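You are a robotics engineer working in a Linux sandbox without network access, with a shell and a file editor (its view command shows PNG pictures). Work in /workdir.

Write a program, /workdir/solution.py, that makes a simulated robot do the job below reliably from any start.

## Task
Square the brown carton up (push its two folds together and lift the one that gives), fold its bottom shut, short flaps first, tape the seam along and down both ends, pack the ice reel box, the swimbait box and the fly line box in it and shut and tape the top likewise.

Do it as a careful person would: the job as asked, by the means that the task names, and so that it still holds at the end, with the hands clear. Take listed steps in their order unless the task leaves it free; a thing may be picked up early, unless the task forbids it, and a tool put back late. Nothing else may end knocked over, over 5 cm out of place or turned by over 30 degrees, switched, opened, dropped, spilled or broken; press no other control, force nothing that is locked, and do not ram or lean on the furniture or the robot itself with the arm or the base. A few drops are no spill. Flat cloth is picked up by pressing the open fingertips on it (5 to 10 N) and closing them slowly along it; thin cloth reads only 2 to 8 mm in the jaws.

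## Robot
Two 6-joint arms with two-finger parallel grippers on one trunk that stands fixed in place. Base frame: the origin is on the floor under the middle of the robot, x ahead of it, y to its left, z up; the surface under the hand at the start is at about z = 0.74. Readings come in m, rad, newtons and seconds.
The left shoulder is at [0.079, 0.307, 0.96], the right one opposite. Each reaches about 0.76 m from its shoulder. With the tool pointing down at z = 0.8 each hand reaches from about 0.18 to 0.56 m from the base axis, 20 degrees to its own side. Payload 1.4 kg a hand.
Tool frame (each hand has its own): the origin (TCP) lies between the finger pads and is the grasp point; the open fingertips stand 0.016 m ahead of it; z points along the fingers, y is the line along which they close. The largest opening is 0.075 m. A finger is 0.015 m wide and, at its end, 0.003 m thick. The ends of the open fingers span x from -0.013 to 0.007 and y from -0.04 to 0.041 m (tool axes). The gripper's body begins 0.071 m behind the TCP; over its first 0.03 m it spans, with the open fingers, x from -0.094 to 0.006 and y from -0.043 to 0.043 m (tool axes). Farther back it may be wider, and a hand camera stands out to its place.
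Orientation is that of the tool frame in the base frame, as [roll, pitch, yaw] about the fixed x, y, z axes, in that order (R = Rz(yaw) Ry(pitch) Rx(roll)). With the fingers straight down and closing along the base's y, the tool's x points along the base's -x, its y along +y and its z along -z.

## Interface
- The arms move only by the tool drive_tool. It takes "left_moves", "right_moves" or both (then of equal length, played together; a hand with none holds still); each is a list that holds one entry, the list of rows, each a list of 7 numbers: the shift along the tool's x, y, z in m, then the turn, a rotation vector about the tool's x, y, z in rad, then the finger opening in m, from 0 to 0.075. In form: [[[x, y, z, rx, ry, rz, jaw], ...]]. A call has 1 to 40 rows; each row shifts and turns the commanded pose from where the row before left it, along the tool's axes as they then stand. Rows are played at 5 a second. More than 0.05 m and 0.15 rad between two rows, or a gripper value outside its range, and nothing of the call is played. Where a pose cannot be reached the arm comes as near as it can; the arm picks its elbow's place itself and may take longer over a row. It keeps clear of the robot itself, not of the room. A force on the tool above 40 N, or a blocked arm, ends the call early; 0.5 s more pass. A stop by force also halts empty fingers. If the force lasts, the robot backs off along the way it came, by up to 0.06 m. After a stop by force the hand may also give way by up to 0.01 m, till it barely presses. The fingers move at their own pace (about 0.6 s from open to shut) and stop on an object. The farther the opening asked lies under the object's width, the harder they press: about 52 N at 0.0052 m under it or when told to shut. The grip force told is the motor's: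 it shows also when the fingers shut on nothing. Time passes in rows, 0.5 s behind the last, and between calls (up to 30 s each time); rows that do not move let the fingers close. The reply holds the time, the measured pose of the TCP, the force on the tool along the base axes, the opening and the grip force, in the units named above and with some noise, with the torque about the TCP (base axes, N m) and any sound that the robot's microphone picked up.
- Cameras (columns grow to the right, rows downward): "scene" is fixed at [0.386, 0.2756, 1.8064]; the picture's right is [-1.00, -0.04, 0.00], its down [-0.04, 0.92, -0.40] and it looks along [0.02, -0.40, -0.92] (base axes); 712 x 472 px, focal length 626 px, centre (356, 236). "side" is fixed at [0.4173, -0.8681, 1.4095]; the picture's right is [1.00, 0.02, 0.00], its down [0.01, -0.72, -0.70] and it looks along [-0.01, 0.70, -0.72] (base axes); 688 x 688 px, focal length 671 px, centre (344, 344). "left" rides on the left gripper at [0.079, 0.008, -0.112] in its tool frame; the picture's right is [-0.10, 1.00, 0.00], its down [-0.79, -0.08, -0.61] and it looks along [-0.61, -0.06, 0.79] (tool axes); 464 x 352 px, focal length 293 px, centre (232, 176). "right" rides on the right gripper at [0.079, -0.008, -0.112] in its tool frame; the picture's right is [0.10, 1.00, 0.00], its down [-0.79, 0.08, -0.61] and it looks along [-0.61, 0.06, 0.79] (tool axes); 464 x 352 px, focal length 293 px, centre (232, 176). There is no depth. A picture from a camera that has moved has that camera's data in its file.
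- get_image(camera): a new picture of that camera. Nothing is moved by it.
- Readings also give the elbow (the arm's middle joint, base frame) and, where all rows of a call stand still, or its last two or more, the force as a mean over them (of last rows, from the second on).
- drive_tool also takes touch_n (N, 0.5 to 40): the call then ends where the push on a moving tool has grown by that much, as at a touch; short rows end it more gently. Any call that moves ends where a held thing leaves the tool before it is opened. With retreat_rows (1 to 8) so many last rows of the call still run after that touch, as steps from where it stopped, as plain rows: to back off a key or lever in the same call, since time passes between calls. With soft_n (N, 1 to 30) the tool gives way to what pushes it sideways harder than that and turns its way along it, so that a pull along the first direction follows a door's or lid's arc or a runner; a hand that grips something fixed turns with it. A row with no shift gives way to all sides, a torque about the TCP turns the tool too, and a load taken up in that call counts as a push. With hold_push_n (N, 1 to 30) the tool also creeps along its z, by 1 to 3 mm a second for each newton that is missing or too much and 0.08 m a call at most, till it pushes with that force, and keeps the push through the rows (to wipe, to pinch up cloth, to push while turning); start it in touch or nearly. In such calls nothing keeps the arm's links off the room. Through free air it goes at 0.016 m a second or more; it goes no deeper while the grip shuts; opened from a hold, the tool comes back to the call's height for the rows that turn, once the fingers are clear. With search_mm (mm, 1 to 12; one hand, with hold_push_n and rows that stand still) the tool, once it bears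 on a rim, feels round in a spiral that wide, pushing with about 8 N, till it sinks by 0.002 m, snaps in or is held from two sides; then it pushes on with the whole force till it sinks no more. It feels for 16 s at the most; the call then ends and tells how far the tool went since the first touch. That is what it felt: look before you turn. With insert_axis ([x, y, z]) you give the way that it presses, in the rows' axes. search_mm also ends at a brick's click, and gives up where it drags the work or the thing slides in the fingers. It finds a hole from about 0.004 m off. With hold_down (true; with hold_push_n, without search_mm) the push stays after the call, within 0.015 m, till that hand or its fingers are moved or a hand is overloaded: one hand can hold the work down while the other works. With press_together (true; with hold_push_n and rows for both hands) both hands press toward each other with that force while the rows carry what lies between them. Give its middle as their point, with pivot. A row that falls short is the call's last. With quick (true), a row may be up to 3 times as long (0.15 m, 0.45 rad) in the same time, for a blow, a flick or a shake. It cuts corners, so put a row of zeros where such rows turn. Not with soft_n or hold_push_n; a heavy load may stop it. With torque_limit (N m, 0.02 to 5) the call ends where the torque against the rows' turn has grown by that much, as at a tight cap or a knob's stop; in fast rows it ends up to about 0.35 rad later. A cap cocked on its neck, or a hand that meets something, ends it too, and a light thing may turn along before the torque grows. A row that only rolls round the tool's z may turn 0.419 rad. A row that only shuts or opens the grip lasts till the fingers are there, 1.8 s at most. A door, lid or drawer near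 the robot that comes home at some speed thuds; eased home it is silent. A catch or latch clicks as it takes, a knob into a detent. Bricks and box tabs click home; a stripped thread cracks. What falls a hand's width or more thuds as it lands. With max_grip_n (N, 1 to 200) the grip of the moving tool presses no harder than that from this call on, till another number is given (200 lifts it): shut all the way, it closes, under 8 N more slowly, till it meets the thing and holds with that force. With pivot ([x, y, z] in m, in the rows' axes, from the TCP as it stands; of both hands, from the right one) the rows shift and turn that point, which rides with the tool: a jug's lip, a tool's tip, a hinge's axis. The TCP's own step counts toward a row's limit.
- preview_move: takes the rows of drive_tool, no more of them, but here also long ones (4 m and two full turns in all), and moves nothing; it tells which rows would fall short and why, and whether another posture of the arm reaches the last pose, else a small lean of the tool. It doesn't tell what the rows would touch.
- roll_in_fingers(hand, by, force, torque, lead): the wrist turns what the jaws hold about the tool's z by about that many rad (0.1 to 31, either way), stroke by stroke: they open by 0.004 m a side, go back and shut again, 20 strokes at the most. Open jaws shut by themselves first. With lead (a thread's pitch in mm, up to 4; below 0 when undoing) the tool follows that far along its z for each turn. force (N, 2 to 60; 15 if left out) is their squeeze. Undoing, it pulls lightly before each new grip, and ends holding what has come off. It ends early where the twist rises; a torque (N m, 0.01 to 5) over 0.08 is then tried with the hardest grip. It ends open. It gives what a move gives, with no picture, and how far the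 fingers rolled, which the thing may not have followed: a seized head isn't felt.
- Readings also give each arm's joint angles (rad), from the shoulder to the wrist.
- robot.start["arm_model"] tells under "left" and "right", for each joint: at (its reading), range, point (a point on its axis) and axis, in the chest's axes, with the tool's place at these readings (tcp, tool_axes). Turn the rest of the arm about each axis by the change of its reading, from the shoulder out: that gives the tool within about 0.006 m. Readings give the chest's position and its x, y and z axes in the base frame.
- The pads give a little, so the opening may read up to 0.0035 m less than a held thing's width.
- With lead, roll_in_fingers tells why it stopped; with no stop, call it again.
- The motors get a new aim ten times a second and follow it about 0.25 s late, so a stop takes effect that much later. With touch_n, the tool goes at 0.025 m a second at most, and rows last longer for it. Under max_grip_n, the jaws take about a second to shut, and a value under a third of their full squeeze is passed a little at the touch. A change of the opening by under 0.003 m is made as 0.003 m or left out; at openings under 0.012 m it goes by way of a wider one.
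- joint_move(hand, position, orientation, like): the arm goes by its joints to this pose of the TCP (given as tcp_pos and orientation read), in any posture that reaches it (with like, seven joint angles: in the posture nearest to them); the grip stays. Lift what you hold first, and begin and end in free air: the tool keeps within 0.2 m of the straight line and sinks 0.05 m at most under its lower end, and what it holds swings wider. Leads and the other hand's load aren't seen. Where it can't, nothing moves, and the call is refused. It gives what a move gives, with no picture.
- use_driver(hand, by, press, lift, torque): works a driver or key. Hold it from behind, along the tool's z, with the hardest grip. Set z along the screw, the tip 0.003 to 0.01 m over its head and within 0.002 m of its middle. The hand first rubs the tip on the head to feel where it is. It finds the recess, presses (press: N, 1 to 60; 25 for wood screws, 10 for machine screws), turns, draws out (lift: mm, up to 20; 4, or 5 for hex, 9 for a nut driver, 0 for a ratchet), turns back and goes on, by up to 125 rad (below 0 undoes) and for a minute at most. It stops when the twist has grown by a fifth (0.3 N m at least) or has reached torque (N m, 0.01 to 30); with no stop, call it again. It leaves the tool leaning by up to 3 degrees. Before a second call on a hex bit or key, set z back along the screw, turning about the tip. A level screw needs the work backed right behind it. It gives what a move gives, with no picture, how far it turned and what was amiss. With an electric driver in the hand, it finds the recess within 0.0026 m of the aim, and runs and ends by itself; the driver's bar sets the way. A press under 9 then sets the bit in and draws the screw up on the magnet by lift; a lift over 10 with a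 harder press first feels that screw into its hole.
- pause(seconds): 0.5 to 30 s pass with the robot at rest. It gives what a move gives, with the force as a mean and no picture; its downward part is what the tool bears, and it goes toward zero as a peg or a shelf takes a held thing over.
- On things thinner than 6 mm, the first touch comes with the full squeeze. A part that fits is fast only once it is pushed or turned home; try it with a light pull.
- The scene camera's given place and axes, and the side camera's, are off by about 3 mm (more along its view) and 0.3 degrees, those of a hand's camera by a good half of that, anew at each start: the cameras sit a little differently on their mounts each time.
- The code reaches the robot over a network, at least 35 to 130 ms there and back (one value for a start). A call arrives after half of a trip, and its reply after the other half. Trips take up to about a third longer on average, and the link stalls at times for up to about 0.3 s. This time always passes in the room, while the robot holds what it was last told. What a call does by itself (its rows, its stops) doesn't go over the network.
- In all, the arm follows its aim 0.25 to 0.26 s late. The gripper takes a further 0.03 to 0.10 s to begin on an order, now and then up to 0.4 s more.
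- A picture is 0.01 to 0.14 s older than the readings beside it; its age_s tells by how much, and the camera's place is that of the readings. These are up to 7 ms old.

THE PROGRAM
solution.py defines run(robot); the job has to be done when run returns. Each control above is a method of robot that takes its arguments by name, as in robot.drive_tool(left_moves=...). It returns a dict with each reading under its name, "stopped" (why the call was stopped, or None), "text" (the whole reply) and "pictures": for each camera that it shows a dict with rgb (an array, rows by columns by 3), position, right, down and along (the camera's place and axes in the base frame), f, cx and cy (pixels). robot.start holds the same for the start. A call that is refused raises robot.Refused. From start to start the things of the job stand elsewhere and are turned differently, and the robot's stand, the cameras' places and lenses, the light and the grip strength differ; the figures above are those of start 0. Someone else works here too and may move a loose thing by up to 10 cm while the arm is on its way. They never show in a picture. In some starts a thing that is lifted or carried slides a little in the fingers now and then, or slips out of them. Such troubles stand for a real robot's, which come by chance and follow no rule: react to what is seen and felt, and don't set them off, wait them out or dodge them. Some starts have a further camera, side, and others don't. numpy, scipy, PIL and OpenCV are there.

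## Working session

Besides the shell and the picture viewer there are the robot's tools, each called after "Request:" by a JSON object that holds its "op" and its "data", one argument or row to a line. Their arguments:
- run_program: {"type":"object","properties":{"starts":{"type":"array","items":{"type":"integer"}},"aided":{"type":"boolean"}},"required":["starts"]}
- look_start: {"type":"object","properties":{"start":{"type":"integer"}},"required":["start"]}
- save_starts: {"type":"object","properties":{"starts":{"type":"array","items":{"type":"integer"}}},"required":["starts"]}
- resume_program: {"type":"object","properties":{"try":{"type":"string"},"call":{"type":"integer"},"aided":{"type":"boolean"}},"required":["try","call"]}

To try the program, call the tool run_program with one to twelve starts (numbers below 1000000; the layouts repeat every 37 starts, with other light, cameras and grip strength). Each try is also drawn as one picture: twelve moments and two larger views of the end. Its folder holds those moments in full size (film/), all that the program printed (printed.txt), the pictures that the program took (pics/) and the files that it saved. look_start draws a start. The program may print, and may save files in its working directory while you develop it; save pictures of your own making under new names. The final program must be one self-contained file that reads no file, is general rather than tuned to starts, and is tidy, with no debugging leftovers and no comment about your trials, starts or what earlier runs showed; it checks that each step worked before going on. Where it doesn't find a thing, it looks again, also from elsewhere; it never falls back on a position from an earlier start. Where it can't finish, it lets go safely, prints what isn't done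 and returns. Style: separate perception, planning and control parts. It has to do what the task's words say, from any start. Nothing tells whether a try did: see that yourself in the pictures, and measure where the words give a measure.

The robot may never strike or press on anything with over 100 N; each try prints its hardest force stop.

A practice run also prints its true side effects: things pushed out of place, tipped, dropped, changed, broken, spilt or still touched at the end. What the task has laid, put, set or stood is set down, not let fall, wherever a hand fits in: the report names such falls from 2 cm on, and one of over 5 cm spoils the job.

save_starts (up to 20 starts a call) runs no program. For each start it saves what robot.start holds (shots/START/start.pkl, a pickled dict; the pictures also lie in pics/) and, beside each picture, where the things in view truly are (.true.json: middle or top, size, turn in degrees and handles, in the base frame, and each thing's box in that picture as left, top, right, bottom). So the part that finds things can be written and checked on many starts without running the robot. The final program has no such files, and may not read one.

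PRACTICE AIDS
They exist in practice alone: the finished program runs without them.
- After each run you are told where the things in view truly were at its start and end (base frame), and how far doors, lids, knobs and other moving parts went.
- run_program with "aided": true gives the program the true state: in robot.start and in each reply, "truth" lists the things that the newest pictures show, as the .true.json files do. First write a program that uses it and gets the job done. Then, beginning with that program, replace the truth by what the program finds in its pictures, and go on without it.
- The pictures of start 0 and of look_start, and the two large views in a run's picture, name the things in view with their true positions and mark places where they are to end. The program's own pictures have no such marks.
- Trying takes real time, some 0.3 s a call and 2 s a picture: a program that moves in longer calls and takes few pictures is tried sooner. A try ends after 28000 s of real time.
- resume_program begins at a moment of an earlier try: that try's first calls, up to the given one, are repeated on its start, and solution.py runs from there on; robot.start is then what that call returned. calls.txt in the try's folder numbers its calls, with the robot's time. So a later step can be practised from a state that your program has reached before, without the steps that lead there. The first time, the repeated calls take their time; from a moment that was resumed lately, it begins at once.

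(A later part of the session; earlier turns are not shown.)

```bash
cd /workdir; ls; wc -l src/*; cat dev/final.sh; cat dev/mk.sh
```

```text
clean_100.py
cov
dev
exp
old
pics
runs
shots
solution.py
src
start0
v
   125 src/10_geometry.py
    91 src/20_arm.py
   214 src/22_shapes.py
   119 src/25_clearance.py
   206 src/30_vision.py
   352 src/32_finding.py
   161 src/40_scene.py
    80 src/42_plan_looks.py
   119 src/43_plan_flat.py
   189 src/44_plan_flaps.py
   114 src/45_plan_carry.py
   198 src/46_plan_items.py
    99 src/47_plan_gun.py
   132 src/48_plan_tape.py
   122 src/49_plan_places.py
   190 src/60_rig.py
   223 src/62_lookout.py
   528 src/70_job.py
  3262 total
#!/bin/bash
# the clean build
cd /workdir; python3 - <<'P'
import glob
s=''.join(open(f).read() for f in sorted(glob.glob('src/*.py'))).rstrip()+'\n'
compile(s,'solution.py','exec'); open('solution.py','w').write(s)
P
#!/bin/bash
# mk.sh [KEY=value ...] : development build.  RESUME=runs/x/state_k.pkl STOP=n NO_SIDE=1 KEEP=1 EXTRA=file
cd /workdir; RESUME=; STOP=99; NO_SIDE=0; KEEP=0; EXTRA=; SPLIT=; for a in "$@"; do eval "$a"; done
{ cat src/*.py; echo "RESUME='/workdir/$RESUME';STOP_BEFORE=$STOP;NO_SIDE=$NO_SIDE;KEEP_VIEWS=$KEEP;SPLIT='$SPLIT'"; cat dev/wrap.py $EXTRA; } > solution.py; python3 -c "import ast;ast.parse(open('solution.py').read())"
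```

```bash
cd /workdir; cat src/47_plan_gun.py
```

```text
# ----------------------------------------------------------------------------------------------
# Planning: taking the tape gun up and laying it down. It is the right hand's tool
# ----------------------------------------------------------------------------------------------

GUN_OPENING, GUN_HOVER = 0.055, 0.06


def gun_grip(camera, along, rake, depth=0.008):
    """Tool poses in the gun's frame that take the handle from the hub's side; camera is 1 where that is at the nose."""
    camera, along, depth = (np.asarray(values)[..., None] for values in (camera, along, depth))
    return pose(along * X + HANDLE[1] * Y - depth * Z, tool_axes(swung(-Z, X, rake), camera * swung(X, Z, rake)))


def gun_grips(gun):
    """All grips on the handle from above that keep off the roll and the plate, and how much speaks against each."""
    over = quarters_over(gun.frame)
    camera, along, rake, depth = grid(vec(-1, 1), vec(-0.115, -0.09, -0.075, -0.045), np.arange(-40, 41, 10) * DEG,
                                      vec(0.008, 0) if over else vec(0.008))
    grips = turned(gun_grip(camera, along, rake, depth), -over * SHUT * X, HANDLE)
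    hand = moved_balls(grips, np.vstack([both_fingers(GUN_OPENING), PALM_BALLS]))
    room = clearance(hand, gun.solids + moved(pose(), gun.screens[:1] if over else [], 0.003))
    costs = np.abs(along + 0.045) + 0.05 * np.abs(rake) + 10 * np.maximum(0.008 - room, 0) + 3 * (0.008 - depth)
    return grips[room > 0.002], costs[room > 0.002]


def quarters_over(frame):
    """By how many quarter turns about its handle a gun has rolled from lying hub up."""
    return round(np.arctan2(frame[2, 1], frame[2, 2]) / SHUT)


def backed_off(grips):
    """These grips, drawn back square to the handle till the fingers are clear of it."""
    return shifted(grips, -GUN_HOVER * unit(grips[..., :3, 2] * (0, 1, 1)))


def gun_worth(scene, frames, grips):
    """The worth of taking or leaving the gun at these poses with these grips."""
    tools, hovers = ((frames @ poses).reshape(-1, 4, 4) for poses in (grips, backed_off(grips)))
    score = worth("right", [tools, hovers], GUN_OPENING, scene.blocks(GUN))
    score[clearance(arm_balls("right", tools, GUN_OPENING), [TABLE_BLOCK]) < -0.001] = 0
    return score.reshape((frames @ grips).shape[:-2])


def gun_spots(scene, frames, room):
    """Those poses at which the gun lies on the table and clear of other things."""
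    balls = moved_balls(frames, scene.things[GUN].load(pose()))
    free = clearance(balls, scene.blocks(GUN) + TRUNK) > room
    return frames[free & (scene.inland(apply(frames, [ROLL, ROLLER])).min(axis=1) > 0.01)]


def gun_stands(scene, home, grip):
    """Poses beside the work from which the gun can be taken with this grip, the best first."""
    spots = spots_in((0.27, 0.56), (-0.62, -0.39), 0.025)
    frames = gun_spots(scene, scattered(home, spots, np.arange(0, 101, 12) * DEG), 0.03)
    distance, angle = gap(frames, home)
    score = gun_worth(scene, frames, grip)
    rating = np.minimum(score, 0.22) - 0.3 * distance - 0.03 * angle - np.maximum(frames[:, 1, 3] + 0.46, 0)
    order = np.argsort(-rating)
    return some(frames[order[score[order] > 2 * LEAST][:60]], "to lay the " + GUN)


def open_spots(scene, axes, turns):
    """Poses with free table all round for a gun with these axes, turned by these angles; those most inland first."""
    spots = spots_in((0.3, 0.58), (-0.6, -0.3), 0.04)
    frames = gun_spots(scene, scattered(scene.things[GUN].resting(pose(axes=axes)), spots, turns * DEG), 0.04)
    return some(frames[np.argsort(-scene.inland(frames[:, :3, 3]))], "to lay the " + GUN)


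def righting_poses(scene):
    """Poses in which a gun that has fallen on its edge or hub tips a quarter turn toward lying hub up, when let go.

    On its edge, it is left with its handle toward the robot, in reach for the next quarter turn.
    """
    over = quarters_over(scene.things[GUN].frame)
    if abs(over) == 2:
        return open_spots(scene, rot(-104 * DEG * X) @ rot(-12 * DEG * Z), np.arange(-90, 1, 15))
    return open_spots(scene, rot(over * 20 * DEG * X), np.arange(0, 360, 30))


def plan_gun_shift(scene, goals):
    """A grip with which the gun can be taken where it is and laid down at one of the goals; and that goal."""
    grips, costs = gun_grips(scene.things[GUN])
    score = np.minimum(gun_worth(scene, scene.things[GUN].frame, grips), gun_worth(scene, goals[:, None], grips))
    rating = 1 + np.minimum(score, 0.2) - costs - np.linspace(0, 0.07, len(goals))[:, None]
    goal, grip = best(some(np.where(score > LEAST, rating, 0), "to lay the " + GUN), "move the " + GUN)
    return grips[grip], goals[goal]


def plan_righting(scene):
    """A grip and a goal that right a fallen gun by a quarter turn, or else lay it where that can be done next."""
    gun, goals = scene.things[GUN], righting_poses(scene)
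    with contextlib.suppress(NoWay):
        return plan_gun_shift(scene, goals)
    grips = gun_grips(gun)[0]
    grips = some(grips[gun_worth(scene, goals[:, None], grips).max(axis=0) > 1.5 * LEAST], "to right the " + GUN)
    stands = open_spots(scene, gun.frame[:3, :3], np.arange(0, 360, 30))
    return plan_gun_shift(scene, stands[gun_worth(scene, stands[:, None], grips).max(axis=1) > 3 * LEAST])
```

```bash
cd /workdir; cat src/70_job.py
```

```text
# ----------------------------------------------------------------------------------------------
# Control: the job, step by step
# ----------------------------------------------------------------------------------------------

class Job:
    def __init__(self, robot):
        self.scene = Scene()
        self.rig = Rig(robot, self.scene)
        self.lookout = Lookout(self.rig)
        self.squaring_place = self.squaring_worth = self.gun_home = self.taken_from = None
        self.gun_taken = self.taped = self.flap_doubted = False
        self.packed = {}

    def steps(self):
        return [("finding the things", self.survey),
                ("making room", self.make_room),
                ("laying the carton straight", self.lay_straight),
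                ("squaring the carton up", self.square_up),
                ("standing the carton bottom up", self.stand_up),
                ("folding the bottom's short flaps", self.shut_shorts),
                ("folding the bottom's long flaps", self.shut_longs),
                ("taping the bottom", self.seal),
                ("turning the carton over", self.turn_over),
                *[("packing the " + name, functools.partial(self.pack, name)) for name in PACKING],
                ("folding the top's short flaps", self.shut_shorts),
                ("folding the top's long flaps", self.shut_longs),
                ("taping the top", self.seal),
                ("putting the tape gun back", self.return_gun)]

    def achieve(self, done, act, attempts=4):
        """Act until a check is passed; after a mishap, back out and take stock before going on."""
        tried = 0
        while tried < attempts:
            try:
                if done():
                    return
                act()
                tried += 1
            except Mishap as mishap:
                print("trying again:", mishap)
                self.recover(closely=tried > 0 or not isinstance(mishap, Moved))
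                tried += 0.5 if isinstance(mishap, Moved) else 1
        if not done():
            raise Stuck("too many attempts have failed")

    def clear_hands(self):
        """Back out of the work, lay down what is held and draw the arms back."""
        rig = self.rig
        for attempt in range(4):
            with contextlib.suppress(Mishap):
                rig.withdraw()
                if attempt % 2:
                    rig.rest(*set(HANDS) - set(rig.held))
                for hand, (name, _) in list(rig.held.items()):
                    if name == GUN:
                        self.lay_gun(self.taken_from)
                    else:
                        self.set_down(hand, self.taken_from, leeway=0.01 + 0.01 * attempt)
                return rig.rest(*HANDS)
        if rig.held:
            raise Stuck("a hand cannot lay down what it holds")

    def let_go(self):
        """End with empty hands; what cannot be laid at its place is lowered onto whatever lies under it."""
        rig = self.rig
        with contextlib.suppress(Stuck):
            return self.clear_hands()
        for hand in list(rig.held):
            with contextlib.suppress(Mishap):
                tool = rig.at(hand)
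                rig.follow({hand: [shifted(tool, (TABLE - tool[2, 3]) * Z)]}, 0.03, touch_n=10)
            rig.release(hand)
            rig.set_fingers(hand, OPEN)
        with contextlib.suppress(Stuck):
            self.clear_hands()

    def recover(self, closely):
        self.clear_hands()
        views, fallen = self.lookout.views(), self.rig.fallen
        with contextlib.suppress(Mishap):
            self.lookout.relocate_carton(views, closely)
            views += self.lookout.look_over_boxes() if closely else []
            for name in [GUN, *ITEMS]:
                if name in fallen and name in ITEMS and self.lookout.sees_inside("left", name):
                    self.note_packed(name)
                elif name in fallen:
                    self.lookout.find_anew(name, views)
                elif name in self.scene.things:
                    self.lookout.locate(name, views)

    def approach(self, name, goals, opening=None):
        """Bring hands to poses near a thing and look again. Gives the small shift that the new look asks for."""
        before = self.scene.things[name].frame
        for hand, goal in goals.items():
            self.rig.travel(hand, goal, opening[hand] if isinstance(opening, dict) else opening)
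        views = self.lookout.views(*goals)
        now = self.lookout.locate(name, views).frame
        if name in ITEMS:
            self.lookout.check_boxes(views, but=name)
        distance, angle = gap(before, now)
        if distance > 0.015 or angle > 6 * DEG:
            raise Moved(f"the {name} is not where it was")
        return now @ inverse(before)

    def survey(self):
        self.lookout.survey()
        self.gun_home = self.scene.things[GUN].frame

    # Boxes

    def take(self, name, hand, grip):
        rig, box = self.rig, self.scene.things[name]
        tool = self.approach(name, {hand: shifted(box.frame @ grip, HOVER * Z)}, OPEN) @ box.frame @ grip
        rig.follow({hand: [shifted(tool, 0.03 * Z), tool]}, 0.08)
        rig.set_fingers(hand, 0, force=12, rows=6)
        if abs(rig.gap(hand) - width_in(box, grip) + 0.002) > 0.006:
            rig.set_fingers(hand, OPEN)
            raise Mishap(f"the grip has missed the {name}")
        self.taken_from = rig.hold(hand, name, grip, tool)
        rig.follow({hand: [shifted(tool, 0.025 * Z)]}, 0.08)

    def transfer(self, name, goals):
        try:
            hand, grip, goal = plan_transfer(self.scene, name, goals)
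        except Mishap:
            return self.pull(name)
        self.take(name, hand, grip)
        self.set_down(hand, goal)

    def set_down(self, hand, goal, leeway=0.008):
        rig, (name, grip) = self.rig, self.rig.held[hand]
        goal = free_spot(self.scene, name, hand, grip, goal)
        rig.travel(hand, shifted(goal @ grip, HOVER * Z))
        self.lookout.check_boxes(self.lookout.views(hand), but=name)
        rig.lower(hand, [shifted(goal @ grip, -0.001 * Z)], leeway)
        rig.release(hand)
        rig.set_fingers(hand, OPEN)
        self.scene.put(at(self.scene.things[name], goal))
        rig.follow({hand: [shifted(goal @ grip, HOVER * Z)]})
        self.lookout.locate(name, self.lookout.views(hand))

    def pull(self, name):
        stroke, way = plan_pull(self.scene, name)
        self.rig.play(stroke.moved(self.approach(name, {stroke.hand: stroke.tools[0]}, 0)), speed=0.05)
        thing = self.scene.things[name]
        self.scene.put(at(thing, shifted(thing.frame, way)))
        self.lookout.inspect(name, [stroke.hand])

    def make_room(self):
        self.squaring_place, self.squaring_worth = plan_squaring_place(self.scene.without(*ITEMS))
        self.clear_way(0.012)

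    def clear_way(self, leeway=0.025):
        """Set aside any box that lies where the carton is to go; someone may have moved one there."""
        views = self.lookout.views()
        for name in [GUN, *ITEMS]:
            self.lookout.locate(name, views)
        needed = needed_room(self.scene, self.squaring_place)
        self.park(lambda name: intrusion(self.scene.things[name], needed) < leeway)

    def park(self, lies_well):
        """Take the boxes that fail a test to where they are out of the way and in easy reach."""
        scene, needed = self.scene, needed_room(self.scene, self.squaring_place)
        for name in sorted(ITEMS, key=lambda name: -scene.things[name].frame[1, 3]):
            self.achieve(lambda: lies_well(name), lambda: self.transfer(name, parking_spots(scene, name, needed)))

    # The flat carton

    def lay_straight(self):
        def lies_straight():
            place, enough = self.scene.carton.place(), min(0.15, 0.7 * self.squaring_worth)
            distance, angle = gap(place, self.squaring_place)
            return (distance < 0.012 and angle < 3 * DEG or squaring_worths(self.scene, place[None])[0] > enough
                    and stand_up_worth(self.scene, place) > enough)

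        self.achieve(lies_straight, lambda: self.slide(lying(self.squaring_place, FLAT)), attempts=7)

    def slide(self, goal):
        strokes, reached = plan_slide(self.scene, goal)
        shift = self.approach(CARTON, {stroke.hand: stroke.tools[0] for stroke in strokes}, 0)
        self.rig.play(*[stroke.moved(shift) for stroke in strokes], speed=0.06)
        self.scene.put(at(self.scene.carton, shift @ reached))
        self.lookout.locate(CARTON, self.lookout.views(*HANDS))

    def square_up(self):
        self.clear_way()
        self.achieve(lambda: abs(self.scene.carton.lean) < 20 * DEG, self.square, attempts=5)

    def square(self):
        if self.scene.carton.is_flat():
            self.lay_straight()
        rig, carton = self.rig, self.scene.carton
        squaring = Squaring(carton.place(), carton.lean + SHUT)
        self.approach(CARTON, squaring.beside(0.035), {"left": 0, "right": OPEN})
        squaring.place = self.scene.carton.place()
        rig.follow({hand: [squaring.beside(0.015)[hand], tool] for hand, tool in squaring.beside(-0.006).items()}, 0.05)
        squaring.levels = {hand: np.clip(apply(rig.at(hand), point)[2] - TABLE, -0.006, 0.004)
                           for hand, point in (("left", TIP), ("right", PAD_EDGE))}
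        rig.play(*squaring.lift(), speed=0.05)
        rig.follow({"right": [squaring.steady()]}, 0.04)
        rig.follow({"left": [squaring.prop(0.014, 0.01), squaring.prop(0.13, 0.13)]})
        rig.follow({"right": squaring.overbend()}, 0.04)
        rig.pause(8)
        rig.follow({"right": squaring.release()}, 0.06)
        squared, *others = opening_stages(squaring.place)
        self.scene.put(squared)
        self.lookout.inspect(CARTON, HANDS, *others)

    # Moving the carton

    def stand_up(self):
        self.clear_way()
        self.achieve(lambda: self.scene.carton.stands(), lambda: self.tip(taping_places(self.scene)), attempts=6)

    def turn_over(self):
        self.clear_way()
        with contextlib.suppress(Stuck):
            self.park(functools.partial(is_handy, self.scene))
        self.scene.put(self.scene.carton.folded(range(4), SHUT).other_end())
        self.taped = False
        self.achieve(lambda: self.scene.carton.stands(), lambda: self.tip(packing_places(self.scene)), attempts=8)

    def tip(self, places):
        """Take the carton a quarter turn nearer to standing at one of these places, from where that can be done."""
        scene = self.scene
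        if scene.carton.frame[2, 2] < -0.7:
            return self.squeeze_carry(*self.plan_at(rolling_places(scene), plan_lay_down, 0.025, 8 * DEG))
        if planned_worth(plan_stand_up, scene, places) < 2 * LEAST:
            with contextlib.suppress(NoWay):
                if scene.carton.lower.min() > FOLDED:
                    self.bring_to(lying_places(scene), 0.01, 4 * DEG)
                else:
                    self.squeeze_carry(*plan_lay_down(scene)[1:])
        self.pinch_carry(*plan_stand_up(scene, places)[1:])

    def clasp(self, clasp, shift):
        self.rig.follow({clasp.hand: shift @ clasp.tools}, 0.06)
        self.rig.set_fingers(clasp.hand, clasp.shut, clasp.force, rows=5)
        if self.rig.gap(clasp.hand) < BOARD / 3:
            raise Mishap("the grip has missed the flap")

    def unclasp(self, clasp):
        self.rig.set_fingers(clasp.hand, min(max(clasp.opening, self.rig.gap(clasp.hand) + 0.02), OPEN), rows=3)

    def pinch_carry(self, hand, grip, hover, way):
        rig, carton = self.rig, self.scene.carton
        rig.make_way(hand, way @ grip)
        clasp = Clasp(hand, [carton.frame @ hover, carton.frame @ grip])
        self.clasp(clasp, self.approach(CARTON, {hand: clasp.tools[0]}, clasp.opening))
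        rig.follow({hand: way[:-1] @ grip}, 0.08, 0.45)
        rig.follow({hand: way[-1:] @ grip}, 0.04)
        self.unclasp(clasp)
        pinched = np.argmin([board.distance(apply(grip, TIP)) for board in carton.solids[1::3]])
        carried = at(carton, way[-1])
        self.scene.put(carried if carton.stands() else carried.squared(pinched))
        rig.follow({hand: [way[-1] @ hover]})
        self.lookout.inspect(CARTON, None, carried)

    def bring_to(self, places, distance=0.018, angle=6 * DEG):
        """Slide the standing carton to one of the first of these poses: by a free flap, or else by two walls."""
        scene, goals = self.scene, self.scene.carton.resting(places[:12])

        def is_there():
            scene.put(scene.carton.like(goals[0]))
            distances, angles = gap(scene.carton.frame, goals)
            return np.any((distances < distance) & (angles < angle))

        def slide():
            try:
                plan = plan_pinch(scene, goals)[1:]
            except Mishap:
                return self.slide(goals[0])
            self.pinch_carry(*plan)

        with contextlib.suppress(Stuck):
            self.achieve(is_there, slide, attempts=3)

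    def plan_at(self, places, planner, *tolerances):
        """Plan work on the carton at the first of some places; if the arms are cramped there, at the best other."""
        self.bring_to(places, *tolerances)
        if planned_worth(planner, self.scene) < 2.5 * LEAST:
            self.bring_to(best_place(self.scene, places, planner)[None], 0.008, 3 * DEG)
        return planner(self.scene)[1:]

    def squeeze_carry(self, strokes, goal):
        shift = self.approach(CARTON, {stroke.hand: stroke.tools[0] for stroke in strokes}, OPEN)
        self.rig.play(*[stroke.moved(shift) for stroke in strokes], speed=0.05, spin=0.3)
        unmoved = self.scene.carton
        self.scene.put(at(unmoved, shift @ goal))
        self.lookout.inspect(CARTON, HANDS, unmoved)

    # Flaps

    def shut_shorts(self):
        self.achieve(lambda: not self.raised(SHORTS, CREASED), lambda: self.shut_short(self.raised(SHORTS, CREASED)[0]),
                     attempts=8)

    def shut_longs(self):
        self.achieve(lambda: not self.raised(LONGS, BENT), lambda: self.shut_long(self.raised(LONGS, BENT)[0]),
                     attempts=7)

    def raised(self, flaps, angle):
        """Those of the upper flaps that are folded by less than this angle."""
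        return [index for index in flaps if self.scene.carton.upper[index] < angle]

    def shut_short(self, index):
        def is_square():
            return abs(self.scene.carton.lean) < 4 * DEG + 0.2 * self.scene.carton.upper[:2].max()

        self.achieve(is_square, self.tuck)
        if self.raised([index], FOLDED):
            self.fold(index)
        if not self.raised([index], FOLDED):
            self.crease(index)

    def shut_long(self, index):
        """A long flap that does not go down has jammed on the short ones, which are then creased once more."""
        self.fold(index)
        if len(self.raised(LONGS, BENT)) == 2:
            for short in SHORTS:
                self.shut_short(short)

    def tuck(self):
        rig, (clasps, ways) = self.rig, self.plan_at(taping_places(self.scene), plan_tuck)
        shift = self.approach(CARTON, {clasp.hand: clasp.tools[0] for clasp in clasps}, PINCH_OPENING)
        for clasp in clasps:
            self.clasp(clasp, shift)
        rig.follow({hand: shift @ way[:-3] for hand, way in ways.items()}, 0.04, 0.3)
        rig.pause(4)
        rig.follow({hand: shift @ way[-3:-1] for hand, way in ways.items()}, 0.04, 0.3)
        for clasp in clasps:
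            self.unclasp(clasp)
        rig.follow({hand: shift @ way[-1:] for hand, way in ways.items()}, 0.06)
        self.scene.put(self.scene.carton.changed(lean=0.3 * self.scene.carton.lean))
        self.lookout.inspect_flaps(clasps[0].hand, [0], SPRINGS_TO * TUCK)

    def fold(self, index):
        strokes, comes, leaves = self.plan_at(taping_places(self.scene), functools.partial(plan_fold, index=index))
        shift, back = self.approach(CARTON, comes, 0), int(SPRINGS_TO * len(strokes[0].tools))
        self.rig.play(*[stroke.moved(shift) for stroke in strokes], speed=0.04, spin=0.4)
        self.rig.pause(4)
        self.rig.follow({stroke.hand: shift @ [*stroke.tools[:back - 1:-1], leaves[stroke.hand]]
                         for stroke in strokes}, 0.06)
        self.lookout.inspect_flaps(strokes[0].hand, [index], SPRINGS_TO * BENDS[index])

    def crease(self, index):
        """Folded card springs back, so a short flap is pinched far down against its wall for a while."""
        clasp, = self.plan_at(taping_places(self.scene), functools.partial(plan_straddle, index=index))
        shift = self.approach(CARTON, {clasp.hand: clasp.tools[0]}, clasp.opening)
        self.clasp(clasp, shift)
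        self.rig.pause(9)
        self.unclasp(clasp)
        self.rig.follow({clasp.hand: shift @ clasp.tools[::-1]}, 0.08)
        self.lookout.inspect_flaps(clasp.hand, [index], SHUT)

    # The tape gun

    def take_gun(self, grip):
        rig, gun = self.rig, self.scene.things[GUN]
        hover = gun.frame @ backed_off(grip)
        shift = self.approach(GUN, {"right": hover}, GUN_OPENING)
        tool = shift @ gun.frame @ grip
        rig.follow({"right": [between(shift @ hover, tool, 0.5), tool]}, 0.08, still=1)
        rig.set_fingers("right", 0, rows=5)
        if abs(rig.gap("right") - width_in(gun, grip)) > 0.004:
            rig.set_fingers("right", GUN_OPENING)
            raise Mishap("the grip has missed the " + GUN)
        self.taken_from = rig.hold("right", GUN, grip, tool)
        if not self.gun_taken:
            self.gun_home, self.gun_taken = self.taken_from, True
        rig.follow({"right": [tool, shifted(tool, 0.03 * Z)]}, 0.06)

    def lay_gun(self, goal):
        """A gun that is left to tip over would come to rest on the lower finger, so that sinks to the table first."""
        rig, (_, grip) = self.rig, self.rig.held["right"]
        tool, hover = goal @ grip, goal @ backed_off(grip)
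        tips = abs(tool[2, 1]) > 0.5
        opening = OPEN if tips and quarters_over(goal) else GUN_OPENING
        rig.travel("right", shifted(tool, 0.03 * Z))
        rig.follow({"right": [tool]}, 0.04)
        rig.release("right")
        rig.follow({"right": [tool]}, 0.04)
        rig.set_fingers("right", opening)
        self.scene.put(at(self.scene.things[GUN], goal))
        if tips:
            sink = clearance(arm_balls("right", tool, opening), [TABLE_BLOCK]) + 0.002
            rig.follow({"right": [shifted(tool, -sink * Z)]}, 0.03, still=2)
            hover = shifted(hover, -sink * Z)
        rig.follow({"right": [hover]})
        (self.lookout.find_anew if tips else self.lookout.locate)(GUN, self.lookout.views("right"))

    def shift_gun(self, goals):
        """Lay the gun down at one of these poses; one that has fallen is first drawn into reach and righted."""
        scene = self.scene
        try:
            grip, goal = plan_righting(scene) if quarters_over(scene.things[GUN].frame) else plan_gun_shift(scene, goals)
        except NoWay:
            return self.pull(GUN)
        self.take_gun(grip)
        self.lay_gun(goal)

    def fetch_gun(self, grip):
        """The grip for taping is mostly out of reach, so the gun is first laid down turned."""
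        def is_ready():
            frame = self.scene.things[GUN].frame
            return not quarters_over(frame) and gun_worth(self.scene, frame, grip) > 2 * LEAST

        self.achieve(is_ready, lambda: self.shift_gun(gun_stands(self.scene, self.gun_home, grip)), attempts=10)
        self.take_gun(grip)

    def return_gun(self):
        def is_home():
            distance, angle = gap(self.scene.things[GUN].frame, self.gun_home)
            return distance < 0.03 and angle < 18 * DEG and GUN not in self.rig.fallen

        near_home = around(self.gun_home, 0.016, 12 * DEG)
        self.achieve(is_home, lambda: self.shift_gun(gun_spots(self.scene, near_home, 0.003)[::5]), attempts=10)
        self.rig.rest(*HANDS)

    # Taping

    def seal(self):
        self.achieve(lambda: self.taped and self.lookout.inspect_tape(), self.tape, attempts=9)

    def tape(self):
        self.shut_longs()
        rig, (taping,) = self.rig, self.plan_at(taping_places(self.scene), plan_taping)
        self.fetch_gun(taping.grip)
        rig.travel("right", shifted(taping.stroke("start").tools[0], 0.04 * Z))
        taping = Taping(self.scene, [self.lookout.inspect_load("right", from_aside=True)])
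        rig.follow({"right": taping.stroke("start").tools[:1]}, 0.06)
        self.begin_strip(taping)
        self.end_strip(taping)
        self.taped = True
        self.lay_gun(self.taken_from)

    def roll_on(self, *strokes, **manner):
        """Lay tape, which must be heard to come off the roll before it is heard to part. Gives how often it rips."""
        self.rig.heard.clear()
        self.rig.play(*strokes, **manner)
        sounds = [sound for sound in self.rig.heard if sound in ("rip", "snap")]
        if sounds[:1] != ["rip"]:
            raise Mishap("the tape has parted" if sounds else "the tape has not taken hold")
        return sounds.count("rip")

    def begin_strip(self, taping):
        """The left hand shuts the long flaps and holds them till the tape is up one end and over the corner.

        A flap that looks raised twice in a row is left to the closer inspection that follows the taping.
        """
        rig = self.rig
        self.approach(CARTON, {"left": taping.pressed(0, [OVER_FLAPS], [0]).tools[0]}, OPEN)
        closing = (OPEN, 0.04, 0), (0.06, 0.028, 5), (0.04, 0.013, 10), (HOLD_OPENING, 0, HOLD_PUSHES[0])
        for opening, height, push in closing:
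            rig.openings["left"] = opening
            rig.play(taping.pressed(0, [height], [push]), speed=0.04, still=1)
        if taping.left_over_top(0, rig.at("left")) > 0.01:
            raise Mishap("the long flaps do not shut")
        self.flap_doubted = not self.lookout.sees_shut(self.lookout.views("left")) and not self.flap_doubted
        if self.flap_doubted:
            raise Mishap("a long flap has slipped past the fingers")
        self.scene.put(self.scene.carton.folded(range(4), SHUT))
        leaving = taping.pressed(0, [0, OVER_FLAPS], [0, 0])
        self.roll_on(taping.stroke("start"), speed=0.035, still=2)
        self.lookout.glance(CARTON, self.lookout.views("left"))
        self.roll_on(taping.stroke("corner"), speed=0.035)
        rig.play(leaving, speed=0.08)
        self.lookout.glance(CARTON, self.lookout.views("left"))
        rig.rest("left")

    def end_strip(self, taping):
        rig = self.rig
        self.roll_on(taping.stroke("seam"), speed=0.04)
        rig.travel("left", taping.pressed(1, [OVER_TOP], [0]).tools[0], HOLD_OPENING)
        self.lookout.glance(CARTON, self.lookout.views("left"))
        rig.play(taping.pressed(1, [0, 0], [0, HOLD_PUSHES[1]]), speed=0.05)
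        if self.roll_on(*taping.backed("end"), speed=0.03) < 2:
            rig.play(*taping.backed("again"), speed=0.03)
        rig.play(*taping.backed("cut"), speed=0.03, spin=0.25)
        rig.play(taping.pressed(1, [0, OVER_TOP], [0, 0]), speed=0.08)
        rig.rest("left")

    # Packing

    def pack(self, name):
        self.achieve(lambda: name in self.packed, lambda: self.put_in(name), attempts=6)

    def put_in(self, name):
        rig, scene = self.rig, self.scene
        level = FLOOR + (max(self.packed.values()) if len(self.packed) == 2 else 0)
        planner = functools.partial(plan_packing, name=name, level=level)
        try:
            hand, grip, way = self.plan_at(packing_places(scene), planner, 0.025, 10 * DEG)
        except NoWay:
            return self.transfer(name, packing_stands(scene, name, level))
        self.take(name, hand, grip)
        self.approach(CARTON, {hand: way[0] @ grip})
        grip = self.lookout.inspect_load(hand)
        tools = plan_packing(scene, name, level, (hand, grip))[3] @ grip
        rig.travel(hand, tools[0])
        try:
            rig.follow({hand: tools[1:3]}, 0.06)
            rig.lower(hand, tools[3:])
            rig.release(hand)
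            rig.set_fingers(hand, rig.gap(hand) + 0.008)
        finally:
            rig.follow({hand: [tool for tool in tools[::-1] if tool[2, 3] > rig.at(hand)[2, 3]] or tools[:1]}, 0.08)
        if not self.lookout.sees_inside(hand, name):
            rig.fallen.add(name)
            raise Mishap(f"the {name} is not in the carton")
        self.note_packed(name)

    def note_packed(self, name):
        box = self.scene.things.pop(name)
        self.rig.fallen.discard(name)
        self.packed[name] = 2 * box.solids[0].half[np.abs(box.frame[2, :3]).argmax()]


def run(robot):
    job = Job(robot)
    steps = job.steps()
    for index, (_, step) in enumerate(steps):
        try:
            step()
        except Exception as trouble:
            print(f"Giving up: {trouble}. Not done:", ", ".join(name for name, _ in steps[index:]) + ".")
            return job.let_go()
    print("The carton is packed and taped shut.")
```

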